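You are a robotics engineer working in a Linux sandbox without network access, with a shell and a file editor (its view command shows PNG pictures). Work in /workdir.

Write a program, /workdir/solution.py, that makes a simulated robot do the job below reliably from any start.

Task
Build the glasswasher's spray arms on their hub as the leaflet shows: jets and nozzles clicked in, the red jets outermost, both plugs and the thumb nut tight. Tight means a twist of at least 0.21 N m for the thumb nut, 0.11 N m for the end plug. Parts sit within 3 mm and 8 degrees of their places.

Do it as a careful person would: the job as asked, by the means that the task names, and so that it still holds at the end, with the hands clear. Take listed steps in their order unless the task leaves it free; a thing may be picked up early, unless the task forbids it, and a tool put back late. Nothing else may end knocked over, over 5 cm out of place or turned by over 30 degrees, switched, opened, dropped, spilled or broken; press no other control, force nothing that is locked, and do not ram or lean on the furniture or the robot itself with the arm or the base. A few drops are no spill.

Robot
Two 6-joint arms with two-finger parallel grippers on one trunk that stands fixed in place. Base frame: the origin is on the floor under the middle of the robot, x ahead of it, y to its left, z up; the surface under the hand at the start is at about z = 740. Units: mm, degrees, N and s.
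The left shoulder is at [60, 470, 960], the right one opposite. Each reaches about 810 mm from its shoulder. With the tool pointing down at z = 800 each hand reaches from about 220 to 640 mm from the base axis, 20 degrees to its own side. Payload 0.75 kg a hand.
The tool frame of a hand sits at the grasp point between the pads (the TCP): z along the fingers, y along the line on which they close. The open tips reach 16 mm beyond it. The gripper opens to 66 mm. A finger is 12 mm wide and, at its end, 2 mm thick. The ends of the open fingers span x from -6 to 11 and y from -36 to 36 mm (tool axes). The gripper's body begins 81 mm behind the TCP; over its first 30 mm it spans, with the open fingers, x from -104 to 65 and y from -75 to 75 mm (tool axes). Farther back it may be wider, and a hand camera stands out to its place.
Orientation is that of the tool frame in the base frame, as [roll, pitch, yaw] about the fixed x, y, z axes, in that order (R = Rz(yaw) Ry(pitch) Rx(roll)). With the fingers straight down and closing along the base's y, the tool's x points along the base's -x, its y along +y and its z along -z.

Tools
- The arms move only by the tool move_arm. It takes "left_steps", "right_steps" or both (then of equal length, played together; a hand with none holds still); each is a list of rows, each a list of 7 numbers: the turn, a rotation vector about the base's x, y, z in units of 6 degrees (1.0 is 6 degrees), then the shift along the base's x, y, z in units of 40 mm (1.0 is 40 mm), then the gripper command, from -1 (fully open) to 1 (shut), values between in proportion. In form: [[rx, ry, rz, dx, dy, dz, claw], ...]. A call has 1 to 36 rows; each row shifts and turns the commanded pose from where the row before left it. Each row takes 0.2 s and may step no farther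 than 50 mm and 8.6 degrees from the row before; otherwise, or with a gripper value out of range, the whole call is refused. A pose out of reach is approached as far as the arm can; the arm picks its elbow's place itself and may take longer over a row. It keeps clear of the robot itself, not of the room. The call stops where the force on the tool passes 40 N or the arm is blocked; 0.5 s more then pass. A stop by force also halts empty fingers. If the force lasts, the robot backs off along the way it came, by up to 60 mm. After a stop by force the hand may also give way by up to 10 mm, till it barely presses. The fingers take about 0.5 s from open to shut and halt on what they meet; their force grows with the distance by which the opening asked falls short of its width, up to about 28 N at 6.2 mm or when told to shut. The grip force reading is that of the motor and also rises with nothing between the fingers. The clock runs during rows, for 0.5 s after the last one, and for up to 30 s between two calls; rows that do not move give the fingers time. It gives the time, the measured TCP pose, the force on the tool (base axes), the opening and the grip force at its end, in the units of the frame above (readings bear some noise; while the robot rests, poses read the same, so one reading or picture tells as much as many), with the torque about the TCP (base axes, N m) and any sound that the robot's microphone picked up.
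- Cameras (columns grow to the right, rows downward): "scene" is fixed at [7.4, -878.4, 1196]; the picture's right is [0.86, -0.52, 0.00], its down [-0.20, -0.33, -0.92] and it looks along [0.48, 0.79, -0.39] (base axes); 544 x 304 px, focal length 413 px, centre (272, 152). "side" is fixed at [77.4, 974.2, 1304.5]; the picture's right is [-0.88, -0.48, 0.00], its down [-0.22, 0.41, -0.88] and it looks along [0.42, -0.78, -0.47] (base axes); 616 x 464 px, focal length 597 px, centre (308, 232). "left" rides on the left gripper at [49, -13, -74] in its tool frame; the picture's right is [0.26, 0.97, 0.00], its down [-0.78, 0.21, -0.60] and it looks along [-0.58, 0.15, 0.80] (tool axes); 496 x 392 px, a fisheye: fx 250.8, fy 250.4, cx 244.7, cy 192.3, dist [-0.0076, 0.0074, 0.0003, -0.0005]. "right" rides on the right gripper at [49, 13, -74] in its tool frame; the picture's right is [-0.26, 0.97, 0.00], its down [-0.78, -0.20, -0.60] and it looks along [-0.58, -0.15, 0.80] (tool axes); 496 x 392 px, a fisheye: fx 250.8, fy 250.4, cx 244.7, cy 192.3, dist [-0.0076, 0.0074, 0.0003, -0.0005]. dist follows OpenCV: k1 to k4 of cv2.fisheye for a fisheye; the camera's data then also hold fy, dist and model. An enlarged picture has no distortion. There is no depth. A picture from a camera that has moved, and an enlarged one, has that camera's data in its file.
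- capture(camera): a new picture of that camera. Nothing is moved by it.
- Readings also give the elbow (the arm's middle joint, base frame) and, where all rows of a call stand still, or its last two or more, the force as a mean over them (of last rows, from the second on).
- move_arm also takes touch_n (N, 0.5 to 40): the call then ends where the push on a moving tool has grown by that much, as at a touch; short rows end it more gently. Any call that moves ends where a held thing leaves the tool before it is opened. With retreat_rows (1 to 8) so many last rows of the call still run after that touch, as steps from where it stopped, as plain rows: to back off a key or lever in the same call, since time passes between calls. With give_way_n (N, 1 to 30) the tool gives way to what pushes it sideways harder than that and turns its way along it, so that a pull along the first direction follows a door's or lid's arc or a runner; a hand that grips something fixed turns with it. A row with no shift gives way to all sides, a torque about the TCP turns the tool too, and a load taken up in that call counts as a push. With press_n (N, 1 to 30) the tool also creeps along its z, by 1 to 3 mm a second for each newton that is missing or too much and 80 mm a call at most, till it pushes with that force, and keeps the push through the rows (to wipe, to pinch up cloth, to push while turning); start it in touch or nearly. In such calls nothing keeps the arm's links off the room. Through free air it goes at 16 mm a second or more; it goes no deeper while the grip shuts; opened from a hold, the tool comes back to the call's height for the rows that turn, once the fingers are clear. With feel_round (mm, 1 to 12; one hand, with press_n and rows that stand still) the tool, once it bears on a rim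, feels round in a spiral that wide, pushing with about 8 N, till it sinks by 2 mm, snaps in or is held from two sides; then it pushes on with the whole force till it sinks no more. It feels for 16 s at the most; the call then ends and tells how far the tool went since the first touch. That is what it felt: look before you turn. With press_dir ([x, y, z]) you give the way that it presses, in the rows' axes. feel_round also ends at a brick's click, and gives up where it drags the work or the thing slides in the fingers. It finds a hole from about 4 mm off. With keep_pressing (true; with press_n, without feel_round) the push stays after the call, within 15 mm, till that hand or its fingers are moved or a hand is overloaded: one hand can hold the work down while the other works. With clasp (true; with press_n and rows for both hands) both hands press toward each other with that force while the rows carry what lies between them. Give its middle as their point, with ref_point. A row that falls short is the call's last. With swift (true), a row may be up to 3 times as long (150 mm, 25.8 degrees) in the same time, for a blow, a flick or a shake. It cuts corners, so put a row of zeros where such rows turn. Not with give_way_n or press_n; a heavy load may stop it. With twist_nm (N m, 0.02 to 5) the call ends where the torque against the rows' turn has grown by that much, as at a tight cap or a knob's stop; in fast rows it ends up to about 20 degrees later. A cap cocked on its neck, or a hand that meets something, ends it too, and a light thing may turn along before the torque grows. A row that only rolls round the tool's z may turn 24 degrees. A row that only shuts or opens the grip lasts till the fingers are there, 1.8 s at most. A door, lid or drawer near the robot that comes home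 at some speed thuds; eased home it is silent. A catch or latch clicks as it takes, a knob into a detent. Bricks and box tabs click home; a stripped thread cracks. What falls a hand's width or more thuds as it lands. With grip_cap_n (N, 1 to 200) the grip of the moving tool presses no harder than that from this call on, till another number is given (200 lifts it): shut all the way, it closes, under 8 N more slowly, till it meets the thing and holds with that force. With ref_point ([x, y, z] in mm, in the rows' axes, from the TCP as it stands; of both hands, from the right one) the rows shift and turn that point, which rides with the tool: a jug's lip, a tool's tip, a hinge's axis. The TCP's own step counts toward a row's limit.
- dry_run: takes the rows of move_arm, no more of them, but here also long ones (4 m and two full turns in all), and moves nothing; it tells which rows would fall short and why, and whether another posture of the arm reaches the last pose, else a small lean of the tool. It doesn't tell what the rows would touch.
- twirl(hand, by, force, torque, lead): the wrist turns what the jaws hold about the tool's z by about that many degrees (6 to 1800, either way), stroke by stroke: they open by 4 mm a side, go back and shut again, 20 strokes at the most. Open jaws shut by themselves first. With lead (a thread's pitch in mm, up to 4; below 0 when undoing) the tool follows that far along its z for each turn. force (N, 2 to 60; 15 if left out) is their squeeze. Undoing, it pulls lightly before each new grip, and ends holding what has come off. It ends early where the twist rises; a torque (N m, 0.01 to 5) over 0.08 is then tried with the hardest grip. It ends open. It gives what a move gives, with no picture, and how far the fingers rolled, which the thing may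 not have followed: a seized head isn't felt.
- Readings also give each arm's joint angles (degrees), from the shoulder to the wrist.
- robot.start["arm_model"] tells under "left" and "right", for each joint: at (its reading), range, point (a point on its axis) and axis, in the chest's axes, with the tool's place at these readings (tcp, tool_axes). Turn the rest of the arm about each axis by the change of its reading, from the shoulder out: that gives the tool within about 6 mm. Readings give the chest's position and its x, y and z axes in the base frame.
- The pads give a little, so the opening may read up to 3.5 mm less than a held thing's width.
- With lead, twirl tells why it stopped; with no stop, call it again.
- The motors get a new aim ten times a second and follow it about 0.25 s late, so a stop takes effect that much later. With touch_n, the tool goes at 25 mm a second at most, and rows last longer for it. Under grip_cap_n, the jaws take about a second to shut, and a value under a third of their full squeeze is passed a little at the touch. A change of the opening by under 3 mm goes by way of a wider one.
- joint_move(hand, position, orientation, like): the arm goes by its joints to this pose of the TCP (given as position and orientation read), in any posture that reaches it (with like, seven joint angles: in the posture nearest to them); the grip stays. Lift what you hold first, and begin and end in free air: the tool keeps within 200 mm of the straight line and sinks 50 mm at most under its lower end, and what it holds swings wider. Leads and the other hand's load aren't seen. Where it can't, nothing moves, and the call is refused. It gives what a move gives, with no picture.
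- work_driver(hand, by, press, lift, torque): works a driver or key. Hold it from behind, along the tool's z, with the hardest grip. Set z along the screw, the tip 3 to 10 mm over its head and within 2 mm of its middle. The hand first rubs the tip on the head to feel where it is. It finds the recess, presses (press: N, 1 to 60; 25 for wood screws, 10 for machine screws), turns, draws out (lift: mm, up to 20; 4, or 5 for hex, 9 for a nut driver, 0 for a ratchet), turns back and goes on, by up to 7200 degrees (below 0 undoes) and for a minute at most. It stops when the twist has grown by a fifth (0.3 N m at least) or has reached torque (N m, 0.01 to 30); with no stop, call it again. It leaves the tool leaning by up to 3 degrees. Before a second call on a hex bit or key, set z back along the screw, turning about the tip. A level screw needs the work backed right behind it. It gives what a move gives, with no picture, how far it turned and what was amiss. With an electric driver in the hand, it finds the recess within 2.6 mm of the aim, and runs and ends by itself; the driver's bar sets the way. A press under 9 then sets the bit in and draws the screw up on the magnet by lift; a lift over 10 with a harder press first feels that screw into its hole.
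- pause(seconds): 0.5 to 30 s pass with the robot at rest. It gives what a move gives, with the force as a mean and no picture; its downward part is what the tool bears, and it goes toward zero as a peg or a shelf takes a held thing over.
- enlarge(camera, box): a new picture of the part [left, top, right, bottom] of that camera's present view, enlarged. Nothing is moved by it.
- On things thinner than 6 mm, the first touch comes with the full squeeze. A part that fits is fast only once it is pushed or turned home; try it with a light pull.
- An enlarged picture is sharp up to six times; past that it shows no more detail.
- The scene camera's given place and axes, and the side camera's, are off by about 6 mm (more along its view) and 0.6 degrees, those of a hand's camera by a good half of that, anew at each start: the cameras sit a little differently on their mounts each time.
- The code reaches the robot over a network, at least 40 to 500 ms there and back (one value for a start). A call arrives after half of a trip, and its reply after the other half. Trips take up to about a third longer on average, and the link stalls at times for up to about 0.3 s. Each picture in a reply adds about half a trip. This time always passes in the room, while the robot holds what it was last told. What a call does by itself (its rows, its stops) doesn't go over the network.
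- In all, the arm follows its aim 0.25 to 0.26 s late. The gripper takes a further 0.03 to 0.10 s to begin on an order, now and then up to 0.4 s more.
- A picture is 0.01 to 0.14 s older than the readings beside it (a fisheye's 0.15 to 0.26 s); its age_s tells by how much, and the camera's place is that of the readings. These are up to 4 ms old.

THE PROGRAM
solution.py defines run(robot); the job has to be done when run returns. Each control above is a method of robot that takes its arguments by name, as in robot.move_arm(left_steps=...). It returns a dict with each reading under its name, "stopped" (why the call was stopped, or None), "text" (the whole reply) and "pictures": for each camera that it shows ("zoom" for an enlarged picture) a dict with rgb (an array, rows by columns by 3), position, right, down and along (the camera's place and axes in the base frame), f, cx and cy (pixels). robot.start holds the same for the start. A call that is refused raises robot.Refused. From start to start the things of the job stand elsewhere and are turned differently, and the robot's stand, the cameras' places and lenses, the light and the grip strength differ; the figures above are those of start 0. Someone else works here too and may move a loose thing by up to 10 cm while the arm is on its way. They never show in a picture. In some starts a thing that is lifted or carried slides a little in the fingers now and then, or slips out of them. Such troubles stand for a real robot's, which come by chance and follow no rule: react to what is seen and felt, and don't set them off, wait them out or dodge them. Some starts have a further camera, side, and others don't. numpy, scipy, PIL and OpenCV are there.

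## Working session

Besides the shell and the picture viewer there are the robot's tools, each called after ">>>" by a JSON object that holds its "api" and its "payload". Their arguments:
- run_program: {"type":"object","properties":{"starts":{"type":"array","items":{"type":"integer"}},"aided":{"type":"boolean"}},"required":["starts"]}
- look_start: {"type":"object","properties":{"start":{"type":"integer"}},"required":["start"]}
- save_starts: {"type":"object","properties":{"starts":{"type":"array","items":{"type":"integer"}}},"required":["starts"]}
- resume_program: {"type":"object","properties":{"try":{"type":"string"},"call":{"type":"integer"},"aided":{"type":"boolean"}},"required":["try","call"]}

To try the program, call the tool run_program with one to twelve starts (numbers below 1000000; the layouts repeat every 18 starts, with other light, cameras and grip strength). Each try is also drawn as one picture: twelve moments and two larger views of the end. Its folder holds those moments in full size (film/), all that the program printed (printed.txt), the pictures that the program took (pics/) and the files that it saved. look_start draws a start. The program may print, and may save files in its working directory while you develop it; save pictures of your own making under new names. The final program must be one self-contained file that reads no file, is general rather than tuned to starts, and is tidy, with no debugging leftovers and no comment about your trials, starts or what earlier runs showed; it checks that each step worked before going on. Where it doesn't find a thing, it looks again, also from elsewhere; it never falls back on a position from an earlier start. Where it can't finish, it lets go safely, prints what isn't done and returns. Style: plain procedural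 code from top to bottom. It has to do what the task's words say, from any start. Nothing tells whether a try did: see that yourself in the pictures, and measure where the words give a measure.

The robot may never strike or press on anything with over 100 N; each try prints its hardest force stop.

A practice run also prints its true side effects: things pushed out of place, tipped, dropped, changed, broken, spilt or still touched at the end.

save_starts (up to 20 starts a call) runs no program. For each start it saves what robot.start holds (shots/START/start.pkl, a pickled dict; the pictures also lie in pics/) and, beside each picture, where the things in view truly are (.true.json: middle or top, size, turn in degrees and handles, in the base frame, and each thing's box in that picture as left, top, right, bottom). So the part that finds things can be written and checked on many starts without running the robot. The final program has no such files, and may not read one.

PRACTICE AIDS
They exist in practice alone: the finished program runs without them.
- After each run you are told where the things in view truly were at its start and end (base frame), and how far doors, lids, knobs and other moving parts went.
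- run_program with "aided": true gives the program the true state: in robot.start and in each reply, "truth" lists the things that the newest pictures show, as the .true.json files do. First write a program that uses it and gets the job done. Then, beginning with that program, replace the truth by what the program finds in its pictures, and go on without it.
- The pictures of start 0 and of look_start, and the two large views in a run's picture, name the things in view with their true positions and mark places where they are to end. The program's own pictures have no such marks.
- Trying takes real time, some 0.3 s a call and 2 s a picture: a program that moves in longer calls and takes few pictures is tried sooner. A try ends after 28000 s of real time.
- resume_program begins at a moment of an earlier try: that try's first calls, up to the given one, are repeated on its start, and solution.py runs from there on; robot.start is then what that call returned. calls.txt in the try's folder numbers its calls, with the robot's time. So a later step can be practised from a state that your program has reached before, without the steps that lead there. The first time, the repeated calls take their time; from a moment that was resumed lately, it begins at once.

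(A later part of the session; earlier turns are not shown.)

```bash
cd /workdir; wc -l dev/src/*.py; cat dev/src/a_base.py dev/src/d_things.py
```

```text
   370 dev/src/a_base.py
    63 dev/src/b_calib.py
   222 dev/src/c_fit.py
   173 dev/src/d_things.py
    70 dev/src/dbg.py
   181 dev/src/e_find.py
   159 dev/src/f_plan.py
    92 dev/src/g_act.py
   156 dev/src/h_moves.py
    71 dev/src/i_hub.py
   220 dev/src/j_see.py
   551 dev/src/k_do.py
  2328 total
"""Builds the glasswasher's spray arms on their hub, in the order of the leaflet."""
from types import SimpleNamespace as Record

import cv2
import numpy as np
from scipy.fft import fft2, ifft2
from scipy.ndimage import gaussian_filter1d
from scipy.sparse import coo_matrix
from scipy.sparse.csgraph import dijkstra
from scipy.spatial import cKDTree
from scipy.spatial.transform import Rotation

HANDS = ("left", "right")
TABLE = 740.0
UP = np.array([0.0, 0.0, 1.0])
world = Record()


# ---------------------------------------------------------------- geometry

def turn(vector):
    """Rotation matrices of rotation vectors given in degrees."""
    vector = np.asarray(vector, float)
    return Rotation.from_rotvec(vector.reshape(-1, 3), degrees=True).as_matrix().reshape(vector.shape + (3,))


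def turn_of(matrix):
    return Rotation.from_matrix(matrix).as_rotvec(degrees=True)


def about(axis, degrees):
    """Rotation matrices about the x (0), y (1) or z (2) axis."""
    angle = np.radians(degrees)
    matrix = np.zeros(np.shape(angle) + (3, 3))
    i, j = (axis + 1) % 3, (axis + 2) % 3
    matrix[..., axis, axis] = 1
    matrix[..., i, i] = matrix[..., j, j] = np.cos(angle)
    matrix[..., j, i] = np.sin(angle)
    matrix[..., i, j] = -np.sin(angle)
    return matrix


def norm(vector):
    return np.sqrt((np.asarray(vector, float) ** 2).sum(-1))


def unit(vector):
    return vector / (norm(vector)[..., None] + 1e-12)


def apply(matrix, vector):
    return (matrix @ np.asarray(vector, float)[..., None])[..., 0]


def inverse(matrix):
    return np.swapaxes(matrix, -1, -2)


def wrap(degrees, period=360):
    return (degrees + period / 2) % period - period / 2


def bearing(vector):
    return np.degrees(np.arctan2(vector[..., 1], vector[..., 0]))


def angle_between(first, second):
    return np.degrees(np.arccos(np.clip((first * second).sum(-1), -1, 1)))


def tilt_of(direction):
    return angle_between(direction, UP)


def heading(degrees):
    return about(2, degrees)[..., 0]


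def grid(*axes):
    """All combinations of the given values, one to a row."""
    return np.stack(np.meshgrid(*axes, indexing="ij"), -1).reshape(-1, len(axes)).astype(float)


# ---------------------------------------------------------------- kinematics

UPPER_ARM, FOREARM, HAND_LENGTH = 305.94, 300.0, 200.0
FINGERTIP = np.array([2.9, 0.0, 16.4])
STIFFNESS = np.array([1.2, 2.5, 2.4, 1.0, 1.0, 0.35])  # N m for each degree
FINGERS_DOWN = np.diag([-1.0, 1.0, -1.0])
JOINT_LOW = np.array([-150, -60, 15, -165, 9, -168.0])
JOINT_HIGH = np.array([150, 81, 150, 165, 121, 168.0])
COMMAND_RANGE = (JOINT_LOW - 5, JOINT_HIGH + [5, -0.5, 5, 5, 4, 5])


def tool_axes(yaw, lean=0.0, roll=0.0):
    """The tool faces yaw, its fingers reach out that way by lean, and it is rolled sideways."""
    return about(2, yaw) @ about(0, roll) @ about(1, -np.asarray(lean)) @ FINGERS_DOWN


def elbow_and_wrist(hand, joints):
    swing, upper, fore = about(2, joints[..., 0]), joints[..., 1], joints[..., 1] + joints[..., 2]
    elbow = hand.shoulder + UPPER_ARM * (swing @ about(1, upper))[..., 2]
    return elbow, elbow + FOREARM * (swing @ about(1, fore))[..., 2]


def pose_of(hand, joints):
    axes = (about(2, joints[..., 0]) @ about(1, joints[..., 1] + joints[..., 2]) @ about(2, joints[..., 3])
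            @ about(1, joints[..., 4]) @ about(2, joints[..., 5]))
    return elbow_and_wrist(hand, joints)[1] + HAND_LENGTH * axes[..., 2], axes


def joints_of(hand, place, axes):
    wrist = place - HAND_LENGTH * axes[..., 2] - hand.shoulder
    cosine = (norm(wrist) ** 2 - UPPER_ARM ** 2 - FOREARM ** 2) / (2 * UPPER_ARM * FOREARM)
    bend = np.arccos(np.clip(cosine, -1, 1))
    lift = (np.arctan2(norm(wrist[..., :2]), wrist[..., 2])
            - np.arctan2(FOREARM * np.sin(bend), UPPER_ARM + FOREARM * np.cos(bend)))
    rest = inverse(about(2, bearing(wrist)) @ about(1, np.degrees(lift + bend))) @ axes
    return np.degrees(np.stack([np.radians(bearing(wrist)), lift, bend,
                                np.arctan2(rest[..., 1, 2], rest[..., 0, 2]),
                                np.radians(tilt_of(rest[..., 2])),
                                np.arctan2(rest[..., 2, 1], -rest[..., 2, 0])], -1))


def joint_margin(hand, joints):
    """Degrees by which true joint angles stay inside the arm's useful range."""
    read = joints - hand.offset
    return np.minimum(read - JOINT_LOW, JOINT_HIGH - read).min(-1)


# ---------------------------------------------------------------- robot calls

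def call(name, **arguments):
    reply = getattr(world.robot, name)(**arguments)
    if "left_position" in reply:
        world.reading = reply
    world.heard += " " + str(reply.get("heard", ""))
    debug_call(name, arguments, reply)  #DBG
    return reply


def reading(hand, name):
    return world.reading[hand.name + "_" + name]


def read_pose(hand):
    angles = reading(hand, "orientation")
    return np.array(reading(hand, "position")), Rotation.from_euler("xyz", angles, degrees=True).as_matrix()


def true_joints(hand):
    return joints_of(hand, *read_pose(hand)) + hand.offset


def true_pose(hand):
    return pose_of(hand, true_joints(hand))


def camera_axes(picture):
    return Rotation.from_matrix(np.c_[picture["right"], picture["down"], picture["along"]]).as_matrix()


def set_up(robot):
    world.robot, world.reading, world.hands, world.heard = robot, robot.start, [], ""
    world.hub, world.loose, world.fitted, world.done, world.missed = None, [], {}, set(), []
    for name in HANDS:
        shoulder = np.add(robot.start["arm_model"][name]["point"][1], robot.start["chest position"])
        hand = Record(name=name, side=np.sign(shoulder[1]), shoulder=shoulder.round(), offset=np.zeros(6),
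                      opening=66.0, span=0.0, held=None, bias=np.zeros(6), failures=[])
        place, axes = read_pose(hand)
        picture = robot.start["pictures"][name]
        hand.given_mount = (axes.T @ (picture["position"] - place), axes.T @ camera_axes(picture))
        hand.mount = hand.given_mount
        hand.lens = lens_of(picture)
        hand.command = joints_of(hand, place, axes)
        world.hands.append(hand)


# ---------------------------------------------------------------- motion

def sag_and_friction(joints):
    """How far each joint hangs below its aim, and how far it trails it, in degrees."""
    sag = np.zeros(joints.shape) + [0, 0.62, 0.57, 0, -0.18, 0]
    sag[..., 1] += 0.9 * np.sin(np.radians(joints[..., 1]))
    friction = np.zeros(joints.shape) + [0.25, 0, 0.5, 0.19, 0.15, 0.33]
    friction[..., 1] = 0.58 * sag[..., 1]
    return sag, friction


def rows_for(hand, commands):
    places, axes = pose_of(hand, np.vstack([hand.command, commands]))
    claw = np.full((len(commands), 1), np.clip(1 - hand.opening / 33, -1, 1))
    return np.hstack([turn_of(axes[1:] @ inverse(axes[:-1])) / 6, np.diff(places, axis=0) / 40, claw]).tolist()


def play(moves, **options):
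    """Sends (hand, commanded joints) pairs of equal length as rows; False if the move was stopped."""
    for first in range(0, len(moves[0][1]), 36):
        rows = {hand.name + "_steps": rows_for(hand, path[first:first + 36]) for hand, path in moves}
        reply = call("move_arm", **rows, **options)
        for hand, path in moves:
            hand.command = path[first:first + 36][-1]
            debug_lag(hand, reply, options)  #DBG
        if reply["stopped"]:
            for hand, _ in moves:
                anchor(hand)
            return False
    return True


def path_lengths(hand, path):
    """Distance along a joint path, in which a degree of turn counts as 5.5 mm."""
    places, axes = pose_of(hand, path)
    steps = np.maximum(norm(np.diff(places, axis=0)), 5.5 * norm(turn_of(axes[1:] @ inverse(axes[:-1]))))
    return np.r_[0, np.cumsum(steps + 1e-6)]


def along(path, lengths, at):
    return np.stack([np.interp(at, lengths, column) for column in path.T], -1)


def give_under(hand, joints, force):
    """By how many degrees the aim has to lie beyond each soft joint for the fingertips to exert a force."""
    places, axes = pose_of(hand, joints + 0.01 * np.vstack([np.zeros(6), np.eye(6)]))
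    tips = places + axes @ FINGERTIP
    return (tips[1:] - tips[0]) @ force / np.radians(10) / STIFFNESS


def paced(hand, waypoints, speed, force):
    """Commands, one to a row, that lead through true joint angles with an easy start and end."""
    path = np.vstack([true_joints(hand), waypoints]) - hand.offset
    path = along(path, np.arange(len(path)), np.linspace(0, len(path) - 1, 6 * len(path)))
    lengths = path_lengths(hand, path)
    for count in range(1, 400):
        steps = np.minimum(speed, np.minimum(np.arange(1, count + 1) * 10.0, np.arange(count, 0, -1) * 7.0 - 3))
        if steps.sum() >= lengths[-1]:
            break
    path = along(path, lengths, np.r_[0, np.cumsum(steps)] / steps.sum() * lengths[-1])
    sag, friction = sag_and_friction(path[1:])
    sag += hand.bias - give_under(hand, path[len(path) // 2], force)
    commands, lead = path[1:] - sag, np.clip((hand.command - path[0] + sag[0]) / friction[0], -1, 1)
    for row, change in enumerate(np.diff(path, axis=0)):
        lead = np.clip(lead + change / 0.12, -1, 1)
        commands[row] += lead * friction[row]
    return commands


def within_rows(hand, commands):
    """Keeps the commands inside the joints' range and splits any step that is longer than a row may be."""
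    path = np.vstack([hand.command, np.clip(commands, *COMMAND_RANGE)])
    while True:
        pieces = np.ceil(np.diff(path_lengths(hand, path)) / 45).astype(int)
        if pieces.max() == 1:
            return path[1:]
        path = np.vstack([path[:1]] + [np.linspace(a, b, n + 1)[1:] for a, b, n in zip(path[:-1], path[1:], pieces)])


def follow(moves, speed=40.0, rest=0, force=np.zeros(3), **options):
    """Leads each hand through its true joint angles at so many mm a row, then rests so many rows."""
    paths = [within_rows(hand, paced(hand, waypoints, speed, force)) for hand, waypoints in moves]
    count = max(map(len, paths)) + rest
    return play([(hand, path[np.minimum(np.arange(count), len(path) - 1)]) for (hand, _), path in zip(moves, paths)],
                **options)


def anchor(hand):
    """Makes the commanded pose known again, by setting it where the hand rests or, if that is refused, a little higher."""
    read = joints_of(hand, *read_pose(hand))
    for lift in (0, 1, 3, 8):
        hand.command = np.clip(read - sag_and_friction(read)[0], *COMMAND_RANGE) + lift * np.array([0, -1.5, 1.5, 0, 0, 0])
        place, axes = pose_of(hand, hand.command)
        try:
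            call("joint_move", hand=hand.name, position=place.tolist(), like=list(reading(hand, "joint angles")),
                 orientation=Rotation.from_matrix(axes).as_euler("xyz", degrees=True).tolist())
            return
        except world.robot.Refused:
            log("ANCHOR REFUSED", traceback.format_exc()[-100:])  #DBG
            hand.command = read


# ---------------------------------------------------------------- cameras

def lens_of(picture):
    height, width = picture["rgb"].shape[:2]
    fisheye = picture.get("model") == "fisheye"
    return Record(focal=np.array([picture["f"], picture.get("fy", picture["f"])]), size=np.array([width, height]),
                  middle=np.array([picture["cx"], picture["cy"]]), dist=picture["dist"] if fisheye else None)


def distortion(lens, angle):
    return 1 + sum(k * angle ** (2 * i + 2) for i, k in enumerate(lens.dist))


def to_pixels(lens, points):
    """Pixels of points given in the camera's axes."""
    if lens.dist is None:
        return lens.middle + lens.focal * points[..., :2] / np.maximum(points[..., 2:], 1e-3)
    radius = norm(points[..., :2]) + 1e-9
    angle = np.arctan2(radius, points[..., 2])
    return lens.middle + lens.focal * points[..., :2] * (angle * distortion(lens, angle) / radius)[..., None]


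def to_rays(lens, pixels):
    flat = (pixels - lens.middle) / lens.focal
    if lens.dist is None:
        return unit(np.concatenate([flat, np.ones(flat.shape[:-1] + (1,))], -1))
    angle = radius = norm(flat)[..., None] + 1e-9
    for _ in range(3):
        angle = radius / distortion(lens, angle)
    return np.concatenate([np.sin(angle) * flat / radius, np.cos(angle)], -1)


def camera_pose(hand, place, axes):
    return place + apply(axes, hand.mount[0]), axes @ hand.mount[1]


def locate_view(view):
    view.tool = pose_of(view.hand, view.joints + view.hand.offset)
    view.place, view.axes = camera_pose(view.hand, *view.tool)


def project(view, points):
    return to_pixels(view.lens, (points - view.place) @ view.axes)


def rays(view, pixels):
    return to_rays(view.lens, np.asarray(pixels, float)) @ view.axes.T


def take_view(hand, box=None):
    """A picture of the hand's camera, enlarged if a box is given, with the camera's true pose."""
    if box is None:
        reply = call("capture", camera=hand.name)
    else:
        reply = call("enlarge", camera=hand.name, box=[float(value) for value in box])
    picture = next(iter(reply["pictures"].values()))
    axes = camera_axes(picture) @ hand.given_mount[1].T
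    view = Record(hand=hand, rgb=picture["rgb"], lens=lens_of(picture), opening=reading(hand, "opening"),
                  joints=joints_of(hand, picture["position"] - axes @ hand.given_mount[0], axes))
    locate_view(view)
    debug_view(view, reply)  #DBG
    return view


# ---------------------------------------------------------------- the gripper

FINGER = [(16.4, -2.1, 7.9, 0.1, 1.7), (-24, -16.5, 16, 4, 19.5), (-45, -24, 27, 6, 26), (-81, -30, 28, 0, 30)]


def finger_sections(opening, margin=0.0):
    """Corners of both fingers' cross-sections in the tool's axes, by finger and section."""
    return np.array([[[(x, side * (opening / 2 + y), z + margin) for x in (back - margin, front + margin)
                       for y in (inner - margin, outer + margin)] for z, back, front, inner, outer in FINGER]
                     for side in (-1, 1)])


def clear_of_fingers(view, margin):
    """A mask of the picture without the lens's dark rim, the gripper and so many mm round the fingers."""
    width, height = view.lens.size
    lines = to_rays(view.lens, grid(np.arange(1, height, 4), np.arange(1, width, 4))[:, ::-1])
    clear = (lines[:, 2] > 0.52) & (lines @ view.hand.mount[1][2] > 0.34)
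    mask = cv2.resize(np.uint8(255) * clear.reshape(-1, (width + 2) // 4), (width, height), interpolation=cv2.INTER_NEAREST)
    mask[:3], mask[-3:], mask[:, :3], mask[:, -3:] = 0, 0, 0, 0
    for finger in finger_sections(view.opening, margin):
        for corners in np.hstack([finger[:-1], finger[1:]]):
            points = corners[:, None] + np.linspace(0, 1, 9)[:, None, None, None] * (corners - corners[:, None])
            local = (points.reshape(-1, 3) - view.hand.mount[0]) @ view.hand.mount[1]
            pixels = np.clip(to_pixels(view.lens, local[local[:, 2] > 1]), -2e4, 2e4)
            cv2.fillConvexPoly(mask, cv2.convexHull(pixels.round().astype(np.int32)), 0)
    return mask
# ---------------------------------------------------------------- the things of the job

def block(length, width, corner, low, high, wall=1e3):
    """A rounded box for keeping clear of; with a wall it is hollow."""
    return length / 2, width / 2, corner, low, high, wall


def drum(radius, low, high, wall=1e3):
    return block(2 * radius, 2 * radius, radius, low, high, wall)


def shape_of(solids, blocks, **more):
    blocks = np.array(blocks, float)
    height, spread = blocks[:, 4].max(), (norm(blocks[:, :2] - blocks[:, 2:3]) + blocks[:, 2]).max()
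    return Record(**{"solids": solids, "blocks": blocks, "height": height, "middle": height / 2, "spread": spread,
                     "reach": np.hypot(spread, height) + 1, "round": solids[0].round, "small": spread < 30, "hue": None,
                     "stem": 0.0, **more})


def stemmed(profile, hue, marks=(), smooth=()):
    """A jet, nozzle or plug: a head that the fingers hold, on a stem."""
    (radius, stem), (_, shoulder), height = profile[4], profile[5], profile[-1][1]
    return shape_of([lathe(profile, marks, 1.5, smooth)], [drum(profile[3][0], 0, stem), drum(radius, stem, height)],
                    profile=profile, hue=hue, stem=stem, width=2 * radius, band=(stem, shoulder))


def bush(profile, hue):
    radius, height = np.max(profile, 0)
    return shape_of([lathe(profile, step=2)], [drum(radius, 0, height)], profile=profile, hue=hue, width=2 * radius,
                    band=(0, height))


def spray_arm(length, width, end, height, slot, holes):
    corners = np.vstack([circle(width / 2), circle(end, length / 2 - end), circle(end, end - length / 2)])
    outline = cv2.convexHull(corners.astype(np.float32))[:, 0].astype(float)
    holes = [rectangle(*slot)] + [circle(radius, side * x) for x, radius in holes for side in (-1, 1)]
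    return shape_of([prism(outline, 0, height, holes)], [block(length, width / 2 + end, end, 0, height),
                                                         block(length / 3, width, 5, 0, height)],
                    width=width, band=(0, height))


def spindle(radius, flat):
    return np.clip(circle(radius, count=64), [-radius, -flat], [radius, flat])


def space(length, width, low, high):
    """A box that is only kept clear of."""
    return shape_of([prism(rectangle(9, 9), low, high)], [block(length, width, 0, low, high)])


def tray(length, width, floor, rim):
    return shape_of([prism(rectangle(length - 4, width - 4, 12), rim - 3, rim - 2, step=8, foot=False)],
                    [block(length, width, 12, 0, floor), block(length, width, 12, 0, rim, 5)])


JET = [(0, 0), (3.5, 0), (5, 3), (5, 8.5), (9, 8.5), (9, 19.6), (6, 22.8), (0, 22.8)]
NOZZLE = [(0, 0), (2.6, 0), (4, 2.8), (4, 7.9), (7, 7.9), (7, 18), (4, 21.1), (0, 21.1)]
PLUG = [(0, 0), (5.3, 0), (7.75, 2.5), (7.75, 10.1), (12.35, 10.1), (12.3, 29.5), (11, 32), (0, 32)]
SCREEN = [(18.6, 0), (58.4, 0), (58.4, 8.3), (55.25, 8.3), (55.25, 0.5), (23.6, 0.5), (23.6, 26), (18.6, 26)]
SHAPES = {
    "hub": shape_of([prism(rectangle(200, 140, 2), 0, 10), lathe([(0, 10), (18, 10), (18, 48), (15, 54), (0, 54)], step=2),
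                     prism(spindle(10, 7.2), 54, 127, step=1.5), prism(spindle(8, 5.2), 127, 130, step=1.5, foot=False),
                     lathe([(0, 130), (4, 130), (4, 151), (3, 152), (0, 152)], step=1.5)],
                    [block(200, 140, 2, 0, 10), drum(18, 10, 54), drum(10, 54, 130), drum(4, 130, 152)], middle=10),
    "table": shape_of([prism(rectangle(600, 1200), -1, 0, step=10, foot=False)], [block(600, 1200, 0, -40, 0)]),
    "ground": space(3000, 3000, -200, 0),
    "crossbar": space(260, 1260, 0, 110),
    "leaflet": space(330, 460, -100, 0),
    "round the plate": space(224, 164, 0, 1),
    "under the wash arm": space(400, 96, 0, 1),
    "under the rinse arm": space(76, 310, 0, 1),
    "boss": shape_of([lathe([(0, 10), (18, 10), (18, 48), (0, 48)])], [drum(18, 10, 54)], width=36, band=(16, 30)),
    "spot": shape_of([lathe([(0, 0), (4, 0), (4, 1), (0, 1)])], [drum(4, 0, 1)], width=0, band=(0, 1)),
    "mat tray": tray(384, 240, 8, 13),
    "steel tray": tray(326, 232, 4, 11),
    "rack": shape_of([prism(rectangle(140, 190, 5), 0, 10, step=6, foot=False)], [block(140, 190, 5, 0, 10)]),
    "scrap screen": shape_of([lathe(SCREEN, step=3), veil(rectangle(35, 7) + [38, -3.6])],
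                             [drum(58.5, 0, 2), drum(58.5, 0, 8.3, 4), drum(23.6, 0, 26)], width=47.2, band=(6, 26)),
    "bearing ring": bush([(10.5, 0), (20, 0), (20, 12), (11.5, 12), (10.5, 11)], None),
    "spacer sleeve": bush([(10.35, 0), (15, 0), (15, 26), (11.35, 26), (10.35, 25.2)], 143),
    "thrust washer": bush([(4.5, 0), (15, 0), (15, 8), (5.5, 8), (4.5, 7)], 25),
    "thumb nut": bush([(0, 0), (16, 0), (16, 16.7), (16, 18.7), (0, 20)], 42),
    "wash arm": spray_arm(360, 46, 17.5, 22, (20.8, 14.8), [(48, 5.8), (80, 5.8), (112, 5.8), (162, 8.4)]),
    "rinse arm": spray_arm(280, 36, 11, 16, (14.8, 20.8), [(60, 4.6), (115, 4.6)]),
    "end plug": stemmed(PLUG, "black", smooth=[5]),
    "blue jet": stemmed(JET, 221, [(3.15, 22.9)]),
    "red jet": stemmed(JET, 2, [(3.15, 22.9)]),
    "nozzle": stemmed(NOZZLE, 47, [(2.45, 21.2)]),
}
FLOORS = {"mat tray": 8, "steel tray": 4, "rack": 14, "hub": 11}

# The leaflet's steps: the part, the step whose part carries it (None: the hub), and its place and turn on that.
WASH_ARM, RINSE_ARM = 2, 12
ARM_PLAY = 4.5  # degrees by which an arm turns on the spindle
STEPS = ([("scrap screen", None, (0, 0, 12), 0), ("bearing ring", None, (0, 0, 54), 0), ("wash arm", None, (0, 0, 66), 0)]
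         + [("end plug", WASH_ARM, (x, 0, 11.9), 0) for x in (-162, 162)]
         + [("red jet", WASH_ARM, (x, 0, 13.5), 0) for x in (-112, 112)]
         + [("blue jet", WASH_ARM, (x, 0, 13.5), 0) for x in (-48, 48, -80, 80)]
         + [("spacer sleeve", None, (0, 0, 88), 0), ("rinse arm", None, (0, 0, 114), 90)]
         + [("nozzle", RINSE_ARM, (x, 0, 8.1), 0) for x in (-60, 60, -115, 115)]
         + [("thrust washer", None, (0, 0, 130), 0), ("thumb nut", None, (0, 0, 138), 0)])


def new_thing(kind, place, axes=np.eye(3)):
    return Record(kind=kind, shape=SHAPES[kind], place=np.array(place, float), axes=axes, proud=0.0, turned=0.0)


def posed(thing, place, axes):
    return Record(**{**vars(thing), "place": place, "axes": axes})


def move_to(thing, pose):
    thing.place, thing.axes = pose.place, pose.axes


def carrier_of(step):
    """What the step's part goes on: as it was seen if it is fitted, else where it is going to be."""
    under = STEPS[step][1]
    return world.hub if under is None else world.fitted.get(under) or seat_of(under)


def seat_of(step):
    (kind, _, place, yaw), carrier = STEPS[step], carrier_of(step)
    return new_thing(kind, carrier.place + carrier.axes @ place, carrier.axes @ about(2, yaw))


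def loose_for(step):
    return [part for part in world.loose if part.kind == STEPS[step][0]]


def middle_of(thing):
    return thing.place + thing.shape.middle * thing.axes[..., 2]


def box_distance(a, b):
    return np.hypot(np.maximum(a, 0), np.maximum(b, 0)) + np.minimum(np.maximum(a, b), 0)


def side_distance(box, local):
    """How far points in a thing's axes lie outside the plan of one of its blocks."""
    length, width, corner, _, _, wall = box
    flat = box_distance(np.abs(local[..., 0]) - length + corner, np.abs(local[..., 1]) - width + corner) - corner
    return np.maximum(flat, -wall - flat)


def distance_to(thing, points):
    """How far the points lie outside the thing's blocks; negative inside."""
    local = (points - thing.place) @ thing.axes
    return np.min([box_distance(side_distance(box, local), np.maximum(box[3] - local[..., 2], local[..., 2] - box[4]))
                   for box in thing.shape.blocks], 0)


def plan_distance(thing, points):
    """How far the points lie beside the thing, seen from above."""
    flat = (points[..., :2] - middle_of(thing)[:2]) @ about(2, bearing(thing.axes[:, 0]))[:2, :2]
    if thing.axes[2, 2] < 0.99 and thing.shape.round:
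        return norm(flat) - max(thing.shape.spread, thing.shape.middle) - 2
    return np.min([side_distance(box, flat) for box in thing.shape.blocks], 0)


def floor_height(points, floors):
    """The height of the table, or of the tray, rack or hub's plate on it, at the points."""
    heights = np.full(points.shape[:-1], TABLE)
    for thing in floors:
        heights[plan_distance(thing, points) < 0] = TABLE + FLOORS[thing.kind]
    return heights


def is_aloft(part):
    """Whether a part is up on the work and not on the table."""
    return middle_of(part)[2] > TABLE + 45
```

```bash
cd /workdir; cat dev/src/c_fit.py dev/src/e_find.py
```

```text
# ---------------------------------------------------------------- solids

def circle(radius, x=0.0, y=0.0, count=32):
    return [x, y] + radius * heading(np.arange(count) * 360 / count)[:, :2]


def rectangle(length, width, corner=0.01):
    arcs = [heading(np.linspace(start, start + 90, 5))[:, :2] * corner
            + np.sign(heading(start + 45)[:2]) * [length / 2 - corner, width / 2 - corner] for start in range(0, 360, 90)]
    return np.vstack(arcs)


def edge_of(outline, height, step):
    """Evenly spaced points and their tangents along a closed outline at a height."""
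    loop = np.vstack([outline, outline[:1]])
    lengths = np.r_[0, np.cumsum(norm(np.diff(loop, axis=0)) + 1e-9)]
    count = max(20, int(lengths[-1] / step))
    at = (np.arange(count) + 0.5) * lengths[-1] / count
    points = np.c_[along(loop, lengths, at), np.full(count, height)]
    ahead = along(loop, lengths, at + 0.45 * min(2, at[0])) - along(loop, lengths, at - 0.45 * min(2, at[0]))
    return np.hstack([points, unit(np.c_[ahead, np.zeros(count)])])


def section(outlines, cell):
    """A raster of the area inside the first outline and outside the others."""
    corner = outlines[0].min(0) - 2 * cell
    raster = np.zeros(((outlines[0].max(0) - corner) / cell + 3).astype(int)[::-1], np.uint8)
    cv2.fillPoly(raster, [np.round((outline - corner) / cell * 16).astype(np.int32) for outline in outlines], 1, shift=4)
    return Record(raster=cv2.erode(raster, np.ones((3, 3))), corner=corner, cell=cell)


def lathe(profile, marks=(), step=2.5, smooth=()):
    """A solid of revolution from its (radius, height) outline; marks are further circles on its surface."""
    profile = np.array(profile, float)
    circles = [point for i, point in enumerate(profile) if point[0] > 0 and i not in smooth] + list(marks)
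    walls = [(a, b) for a, b in zip(profile[:-1], profile[1:]) if b[1] - a[1] > 1.5 and min(a[0], b[0]) > 0]
    return Record(round=True, walls=walls, step=step, section=section([profile - [0.5, 0] * (profile[:, :1] == 0)], 0.15),
                  edges=np.vstack([edge_of(circle(radius, count=96), height, step) for radius, height in circles]))


def veil(profile):
    """A solid of revolution that shows no edges and only hides things, under a sheet too thin for that."""
    return Record(round=True, walls=[], section=section([profile], 0.15), edges=np.zeros((0, 6)))


def prism(outline, low, high, holes=(), step=4.0, foot=True):
    """An upright solid with holes that open at its top."""
    edges = [edge_of(outline, high, step)] + [edge_of(hole, high, step / 2) for hole in holes]
    return Record(round=False, walls=[], low=low, high=high, section=section([outline], 0.3),
                  edges=np.vstack(edges + [edge_of(outline, low, 2 * step)] * foot))


def inside(solid, points):
    flat = np.stack([norm(points[..., :2]), points[..., 2]], -1) if solid.round else points[..., :2]
    cut = solid.section
    cells = np.clip(np.round((flat - cut.corner) / cut.cell).astype(int), 0, np.array(cut.raster.shape[::-1]) - 1)
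    filled = cut.raster[cells[..., 1], cells[..., 0]] > 0
    return filled if solid.round else filled & (points[..., 2] > solid.low + 0.1) & (points[..., 2] < solid.high - 0.1)


def outline_seen_from(solid, eye):
    """The solid's edges, and the lines along which its round walls turn away from the eye."""
    edges = [solid.edges]
    for (r0, z0), (r1, z1) in solid.walls:
        cosine = (r0 + (r1 - r0) / (z1 - z0) * (eye[2] - z0)) / (norm(eye[:2]) + 1e-9)
        share = np.linspace(0, 1, int((z1 - z0) / solid.step * 2) + 3)[1:-1, None]
        for side in (-1, 1) if abs(cosine) < 1 else ():
            out = heading(bearing(eye) + side * np.degrees(np.arccos(cosine)))
            foot, line = r0 * out + z0 * UP, (r1 - r0) * out + (z1 - z0) * UP
            edges.append(np.hstack([foot + share * line, 0 * share + unit(line)]))
    return np.vstack(edges)


def hidden(points, eye, things):
    """Which points lie behind one of the things, as seen from the eye."""
    strides = np.r_[0.6, 1.2, 2, 3, 4.5, 6, 8, 10, 12.5, 15:40:3, 42:170:6]
    line = points[:, None] + strides[:, None] * unit(eye - points)[:, None]
    covered = np.zeros(len(points), bool)
    for thing in things:
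        near = norm(line - thing.place) < thing.shape.reach
        local, filled = (line[near] - thing.place) @ thing.axes, np.zeros(near.shape, bool)
        filled[near] = np.any([inside(solid, local) for solid in thing.shape.solids], 0)
        covered |= filled.any(1)
    return covered


def sample(image, pixels):
    """Image values between pixels, for an array of pixels of any shape."""
    flat = pixels.reshape(-1, 2).astype(np.float32)
    padded = np.resize(flat, (len(flat) // 1000 + 1, 1000, 2))
    values = cv2.remap(image, padded, None, cv2.INTER_LINEAR, borderMode=cv2.BORDER_CONSTANT)
    return values.reshape((-1,) + image.shape[2:])[:len(flat)].reshape(pixels.shape[:-1] + image.shape[2:])


def visible_edges(thing, view, things):
    """Edge points of the thing that none of the things hides, their pixels and the edges' normals in the picture."""
    eye = (view.place - thing.place) @ thing.axes
    edges = np.vstack([outline_seen_from(solid, eye) for solid in thing.shape.solids])
    points, tangents = thing.place + edges[:, :3] @ thing.axes.T, edges[:, 3:] @ thing.axes.T
    pixels = project(view, points)
    shown = (sample(usable(view), pixels) == 255) & ((points - view.place) @ view.axes[:, 2] > 20)
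    shown[shown] = ~hidden(points[shown], view.place, things)
    ahead = unit(project(view, points[shown] + 0.1 * tangents[shown]) - pixels[shown])
    return points[shown], pixels[shown], ahead[:, ::-1] * [1, -1]


# ---------------------------------------------------------------- fitting shapes to pictures

def brightness(rgb):
    """Colours on a scale on which a change of light is about a shift."""
    return np.log(rgb.astype(np.float32) + 25)


def edge_field(image, faint):
    """Each pixel's edge strength from 0 to 1, as a vector at twice the angle of the edge's normal."""
    dx, dy = (cv2.Scharr(image, -1, *order, scale=1 / 32).reshape(image.shape[:2] + (-1,)) for order in ((1, 0), (0, 1)))
    xx, yy, xy = (dx * dx).mean(2), (dy * dy).mean(2), (dx * dy).mean(2)
    return np.dstack([xx - yy, 2 * xy]) / (xx + yy + faint ** 2)[..., None]


def doubled(normals):
    return np.stack([normals[..., 0] ** 2 - normals[..., 1] ** 2, 2 * normals[..., 0] * normals[..., 1]], -1)


def usable(view):
    if not hasattr(view, "usable"):
        view.usable = clear_of_fingers(view, 0.9)
    return view.usable


def prepare(view):
    if not hasattr(view, "field"):
        view.smooth = cv2.GaussianBlur(brightness(view.rgb), (0, 0), 1.1 if view.lens.dist is None else 0.6)
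        slope = cv2.Scharr(view.smooth, -1, 1, 0, scale=1 / 32)
        view.faint = max(0.003, 3.5 * float(np.median(np.abs(slope[usable(view) > 0])))) if usable(view).any() else 1.0
        view.field = edge_field(view.smooth, 2 * view.faint) * (usable(view) > 0)[..., None]


def moved(thing, change, frame, pivot):
    """The thing shifted along and turned about the frame's axes, by mm and degrees."""
    rotation = turn(frame @ change[3:])
    return Record(**{**vars(thing), "axes": rotation @ thing.axes,
                     "place": pivot + frame @ change[:3] + rotation @ (thing.place - pivot)})


def pixel_slopes(view, points, pixels, frame, pivot):
    """How the pixels move with each of the six ways of moving."""
    steps = [np.broadcast_to(axis, points.shape) for axis in frame.T]
    steps += [np.cross(np.radians(axis), points - pivot) for axis in frame.T]
    return np.stack([(project(view, points + 0.05 * step) - pixels) / 0.05 for step in steps], -1)


def nearest_edges(view, pixels, normals, reach):
    """Distance along each normal to the most likely edge of the picture, and that edge's strength."""
    offsets = np.arange(-reach - 1, reach + 1.1, 0.5)
    line = pixels[:, None] + offsets[:, None] * normals[:, None]
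    profile = sum(sample(view.smooth, line + side * normals[:, None, ::-1] * [1, -1]) for side in (-1.5, 0, 1.5)) / 3
    slope = np.sqrt(((profile[:, 2:] - profile[:, :-2]) ** 2).mean(2))
    before, here, after = slope[:, :-2], slope[:, 1:-1], slope[:, 2:]
    strength = here ** 2 / (here ** 2 + (1.5 * view.faint) ** 2) * ((here >= before) & (here > after))
    strength = strength * (sample(usable(view), line[:, 2:-2]) > 127)
    best = (strength * here ** 0.3 * np.exp(-(offsets[2:-2] / reach) ** 2)).argmax(1)[:, None]
    before, here, after, strength = (np.take_along_axis(a, best, 1)[:, 0] for a in (before, here, after, strength))
    between = np.clip((before - after) / np.minimum(2 * (before - 2 * here + after), -1e-9), -0.5, 0.5)
    return offsets[2:-2][best[:, 0]] + 0.5 * between, strength


def fit(thing, views, spread, frame=np.eye(3), others=(), riders=(), tries=400):
    """The pose near the thing's, within the six spreads, whose edges lie best on those of the pictures.

    Others may hide it, riders move with it. Returns a copy of the thing; its support is the share of the
    edge points that found an edge.
    """
    spread, total = np.array(spread, float) + 1e-4, np.zeros(6)
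    pivot, others, chance = thing.place + thing.shape.middle * thing.axes[:, 2], list(others), np.random.default_rng(0)
    for view in views:
        prepare(view)

    def look():
        group, seen = [moved(member, total, frame, pivot) for member in (thing, *riders)], []
        for view in views:
            points, pixels, normals = map(np.vstack, zip(*[visible_edges(member, view, group + others) for member in group]))
            if len(points) > 8:
                seen.append((view, pixels, normals, pixel_slopes(view, points, pixels, frame, pivot + frame @ total[:3])))
        return seen

    width = np.diag(spread)
    for stage in range(7 if tries else 0):
        if stage in (0, 2, 4):
            seen, centre = look(), total.copy()
        guesses = total + np.vstack([np.zeros(6), chance.normal(size=(tries * (3 if stage == 0 else 1), 6)) @ width])
        score, count = np.zeros(len(guesses)), 1
        for view, pixels, normals, slopes in seen:
            stride = len(pixels) * len(seen) // 500 + 1
            pixels, normals, slopes = pixels[::stride], normals[::stride], slopes[::stride]
            blur = np.clip(0.2 * np.sqrt((((normals[:, None] @ slopes)[:, 0] @ width.T) ** 2).sum(1).mean()), 0.6, 6)
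            field = cv2.GaussianBlur(view.field, (0, 0), blur) * max(1.0, blur / 2)
            at = pixels + np.einsum("nij,gj->gni", slopes, guesses - centre, optimize=True)
            score, count = score + np.einsum("gni,ni->g", sample(field, at), doubled(normals)), count + len(pixels)
        order = np.argsort(0.002 * ((guesses / spread) ** 2).sum(1) - score / count)
        total, elite = guesses[order[0]], guesses[order[:16]]
        width = np.linalg.cholesky((elite - total).T @ (elite - total) / 32 + 0.12 * width.T @ width).T
    support, count = 0.0, 0
    for reach in (4, 3, 2.5, 2):
        seen = look()
        if not seen:
            break
        found = [nearest_edges(view, pixels, normals, reach) for view, pixels, normals, _ in seen]
        gaps, strength = (np.concatenate(column) for column in zip(*found))
        slopes, step = np.vstack([(normals[:, None] @ slopes)[:, 0] for *_, normals, slopes in seen]), np.zeros(6)
        for _ in range(5):
            weight = strength / (1 + ((gaps - slopes @ step) / (0.4 * reach)) ** 2) ** 2
            normal = slopes.T @ (weight[:, None] * slopes) / 4 + np.diag(spread ** -2.0)
            step = np.linalg.solve(normal, slopes.T @ (weight * gaps) / 4 - total / spread ** 2)
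        total, count = total + step, len(gaps)
        support = float(np.mean(strength * np.exp(-((gaps - slopes @ step) / 1.5) ** 2)))
    result = moved(thing, total, frame, pivot)
    result.support, result.count = support, count
    debug_fit([moved(member, total, frame, pivot) for member in (thing, *riders)], views, others)  #DBG
    return result


# ---------------------------------------------------------------- finding things from above

CELL, MAP_CORNER, MAP_SIZE = 2.0, np.array([210.0, -900.0]), (320, 900)


def map_points(height):
    cells = grid(np.arange(MAP_SIZE[0]), np.arange(MAP_SIZE[1]))
    return np.c_[MAP_CORNER + CELL * cells, np.full(len(cells), height)].reshape(MAP_SIZE + (3,))


def balance_colours(views):
    """Takes the colour of the steel table in each camera as its grey."""
    points = grid(np.arange(320, 740, 10), np.arange(-450, 450, 10), [TABLE])
    for hand in world.hands:
        seen = [(view, project(view, points)) for view in views if view.hand is hand]
        colours = np.vstack([sample(view.rgb, pixels)[sample(usable(view), pixels) == 255] for view, pixels in seen])
        low, high = np.percentile(colours[:, 1], [45, 70])
        hand.grey = np.median(colours[(colours[:, 1] >= low) & (colours[:, 1] <= high)], 0).astype(np.float32)


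def colour_share(hand, rgb, hue):
    """How much each pixel has of a part's colour, from 0 to 1."""
    tone, depth, light = cv2.split(cv2.cvtColor(rgb.astype(np.float32) / hand.grey, cv2.COLOR_RGB2HSV))
    if hue == "black":
        return np.clip((0.75 - light) / 0.4, 0, 1) * np.clip((0.45 - depth) / 0.15, 0, 1)
    off = np.abs((tone - hue + 180) % 360 - 180) / (1 if hue < 90 else 2.5)
    return np.clip((13 - off) / 6, 0, 1) * np.clip((depth - 0.27) / 0.2, 0, 1) * np.clip((light - 0.1) / 0.15, 0, 1)


def clear_of_work(view):
    """The usable part of a picture without the small parts up on the work, which would seem to lie on the table."""
    mask = usable(view).copy()
    for seat in map(seat_of, range(WASH_ARM, min(len(world.fitted) + 1, len(STEPS)))):
        line = middle_of(seat) - view.place
        if seat.shape.small and unit(line) @ view.axes[:, 2] > 0.3:
            radius = 1.2 * view.lens.focal[0] * (np.hypot(seat.shape.spread, seat.shape.middle) + 6) / norm(line)
            cv2.circle(mask, tuple(project(view, middle_of(seat)).round().astype(int).tolist()), int(radius), 0, -1)
    return mask


def top_view(views, height, hues=()):
    """The mean edges and colours of the views, as they fall on a level plane."""
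    points, total = map_points(height)[::4, ::4], np.full(MAP_SIZE, 0.05, np.float32)
    sums = {key: np.zeros(MAP_SIZE, np.complex64 if key == "edges" else np.float32) for key in ("edges",) + tuple(hues)}
    for view in views:
        line = points - view.place
        coarse = np.dstack([project(view, points), (250 / norm(line)) ** 2 * np.abs(unit(line)[..., 2]) ** 2
                            * (line @ view.axes[:, 2] > 0)]).astype(np.float32)
        fine = cv2.warpAffine(coarse, np.array([[4.0, 0, 0], [0, 4, 0]]), MAP_SIZE[::-1], borderMode=cv2.BORDER_REPLICATE)
        pixels = np.ascontiguousarray(fine[..., :2])
        clear = cv2.remap(clear_of_work(view), pixels, None, cv2.INTER_NEAREST)
        weight = fine[..., 2] * (cv2.erode(clear, np.ones((3, 3))) > 0)
        rgb = cv2.remap(cv2.GaussianBlur(view.rgb, (0, 0), 0.6), pixels, None, cv2.INTER_LINEAR)
        field = edge_field(brightness(rgb), 0.025)
        sums["edges"] += weight * (-field[..., 0] + 1j * field[..., 1])
        for hue in hues:
            sums[hue] += weight * colour_share(view.hand, rgb, hue)
        total += weight
    return {key: value / total for key, value in sums.items()}


def peaks(score, apart, count):
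    """Values and cells of the highest peaks that lie so many mm apart."""
    score, found = score.copy(), []
    for _ in range(count):
        row, column = np.unravel_index(score.argmax(), score.shape)
        found.append((float(score[row, column]), (row, column)))
        cv2.circle(score, (int(column), int(row)), int(apart / CELL), -9, -1)
    return found


def match_outline(kind, edges, height, yaws, barred):
    """The score and pose of the best match of a shape whose top edges lie on the plane of the edge map."""
    solid = SHAPES[kind].solids[0]
    level = 8.3 if kind == "scrap screen" else solid.edges[:, 2].max()
    outline = solid.edges[(np.abs(solid.edges[:, 2] - level) < 0.1) & (solid.edges[:, 0] < 200)]
    spectrum = fft2(cv2.GaussianBlur(edges.real, (0, 0), 0.8) + 1j * cv2.GaussianBlur(edges.imag, (0, 0), 0.8))
    best = (-np.inf,)
    for yaw in yaws:
        cells, tangents = outline[:, :3] @ about(2, yaw).T / CELL, outline[:, 3:] @ about(2, yaw).T
        pattern = np.zeros(MAP_SIZE, np.complex64)
        np.add.at(pattern, tuple(cells[:, :2].round().astype(int).T), -(tangents[:, 0] + 1j * tangents[:, 1]) ** 2)
        best = max(best, peaks(ifft2(spectrum * fft2(pattern).conj()).real / len(outline) - barred, 0, 1)[0] + (yaw,))
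    score, cell, yaw = best
    return score, new_thing(kind, np.r_[MAP_CORNER + CELL * np.array(cell), height - level], about(2, yaw))


def best_views(views, point, count):
    """The views that show a point free of the fingers and from nearest."""
    around = point + grid([-25, 0, 25], [-25, 0, 25], [0])
    worth = [np.mean(sample(usable(view), project(view, around)) == 255) ** 2 / norm(point - view.place)
             * (unit(point - view.place) @ view.axes[:, 2] > 0.5) for view in views]
    return [views[i] for i in np.argsort(worth)[::-1][:count]]


def covered(things, margin):
    """The cells of the map that lie within a margin of the things."""
    points, mask = map_points(0), np.zeros(MAP_SIZE, bool)
    for thing in things:
        near = norm(points[..., :2] - thing.place[:2]) < thing.shape.reach + margin + 20
        mask[near] |= plan_distance(thing, points[near]) < margin
    return mask


def find_leaflet(points):
    """The leaning board that holds most of the features behind the parts."""
    points, best = points[(points[:, 0] > 650) & (points[:, 0] < 1000) & (points[:, 2] > TABLE + 15)], (0,)
    for yaw in np.arange(-30, 30, 0.5):
        axes = about(2, yaw) @ about(1, -60)
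        counts, limits = np.histogram(points @ axes[:, 2], np.arange(-700, 100, 4))
        best = max(best, (counts.max(), yaw, limits[counts.argmax()] + 2))
    axes = about(2, best[1]) @ about(1, -60)
    across = np.percentile((points @ axes[:, 1])[np.abs(points @ axes[:, 2] - best[2]) < 4], [1, 99]).mean()
    foot = axes @ [0, across, best[2]]
    return new_thing("leaflet", foot + axes[:, 0] * ((TABLE - foot[2]) / axes[2, 0] + 150), axes)


def find_outline(kind, maps, heights, yaws, barred, views, trays):
    """The best match of a flat-topped thing outside the barred cells, fitted to the views."""
    score, thing = max((match_outline(kind, maps[height]["edges"], height, yaws, barred) for height in heights),
                       key=lambda match: match[0])
    log("outline", kind, score, thing.place)  #DBG
    if kind != "table":
        thing.place[2] = floor_height(thing.place, trays)
        thing = fit(thing, best_views(views, middle_of(thing), 4), [2, 2, 1, 0, 0, 1], tries=150)
    return thing if score > 0.27 else None


def colour_spots(kind, colours, barred, count):
    """Patches of a part's colour and size, as upright parts."""
    shape = SHAPES[kind]
    distance = norm(grid(np.arange(-20, 21), np.arange(-20, 21))).reshape(41, 41) * CELL - shape.spread
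    inner, outer = distance < 0, (distance > 5) & (distance < 12)
    score = cv2.filter2D(colours[shape.hue], -1, inner / inner.sum() - outer / outer.sum()) - barred
    spots = peaks(score, 2 * shape.spread - 2, count + 1)
    log("spots", kind, np.array([value for value, _ in spots]) * 10, [MAP_CORNER + CELL * np.array(cell) for _, cell in spots[-2:]])  #DBG
    places = [MAP_CORNER + CELL * np.array(cell) for value, cell in spots[:count] if value > 0.15]
    return [new_thing(kind, np.r_[place, floor_height(place, world.trays + [world.hub])]) for place in places]


def top_views(views):
    hues = {shape.hue for shape in SHAPES.values()} - {None}
    return {height: top_view(views, height, hues if height == 757 else ()) for height in (740, 751, 757, 763, 770)}


def find_fixtures(views, maps):
    """Notes the table, the trays and the rack, and returns the hub; None if one of them isn't seen."""
    trays, square, nowhere = [], np.arange(-15, 15.1, 1), np.zeros(MAP_SIZE, bool)
    table = find_outline("table", maps, [740], square / 3, nowhere, views, trays)
    for kind in ("mat tray", "steel tray", "rack"):
        trays.append(find_outline(kind, maps, [751], square, ~covered(trays[-1:], 0) if kind == "rack" else nowhere, views, trays))
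        if not (table and trays[-1]):
            return None
    world.table, world.trays = table, trays
    yaws, barred = np.arange(0, 180, 2), covered(trays, 30)
    if world.hub:
        yaws = bearing(world.hub.axes[:, 0]) + np.arange(-44, 45, 2)
        barred |= norm((map_points(0) - world.hub.place)[..., :2]) > 130
    return find_outline("hub", maps, [751], yaws, barred, views, trays)


def find_parts(views, maps, wanted):
    """The loose parts on the table, as many of each kind as the list names."""
    parts, off_table = [], ~covered([world.table], 12) | (distance_to(world.leaflet, map_points(757)) < 0)
    off_table |= covered([handle_of(world.hub)], 8)
    for kind in ("wash arm", "rinse arm", "scrap screen", "thumb nut", "spacer sleeve", "thrust washer", "red jet",
                 "blue jet", "nozzle", "bearing ring", "end plug"):
        if kind not in wanted:
            continue
        doubted = sum(0.15 * covered([spot], 6) for spot in world.missed if spot.kind == kind and not is_aloft(spot))
        shape, barred = SHAPES[kind], (off_table | covered(parts, 5)) + doubted * SHAPES[kind].small
        if shape.hue is None:
            heights = {"wash arm": [763, 770], "rinse arm": [757, 763], "scrap screen": [751]}.get(kind, [751, 757, 763])
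            yaws = [0] if shape.round else np.arange(0, 180, 1.5)
            parts += filter(None, [find_outline(kind, maps, heights, yaws, barred, views, world.trays)])
        else:
            unlikely = 0.3 * (covered(world.trays[:1] + [world.hub], 3) | ~covered([world.table], -4)) * (shape.hue == "black")
            parts += colour_spots(kind, maps[757], barred + unlikely, wanted.count(kind))
    return parts
```

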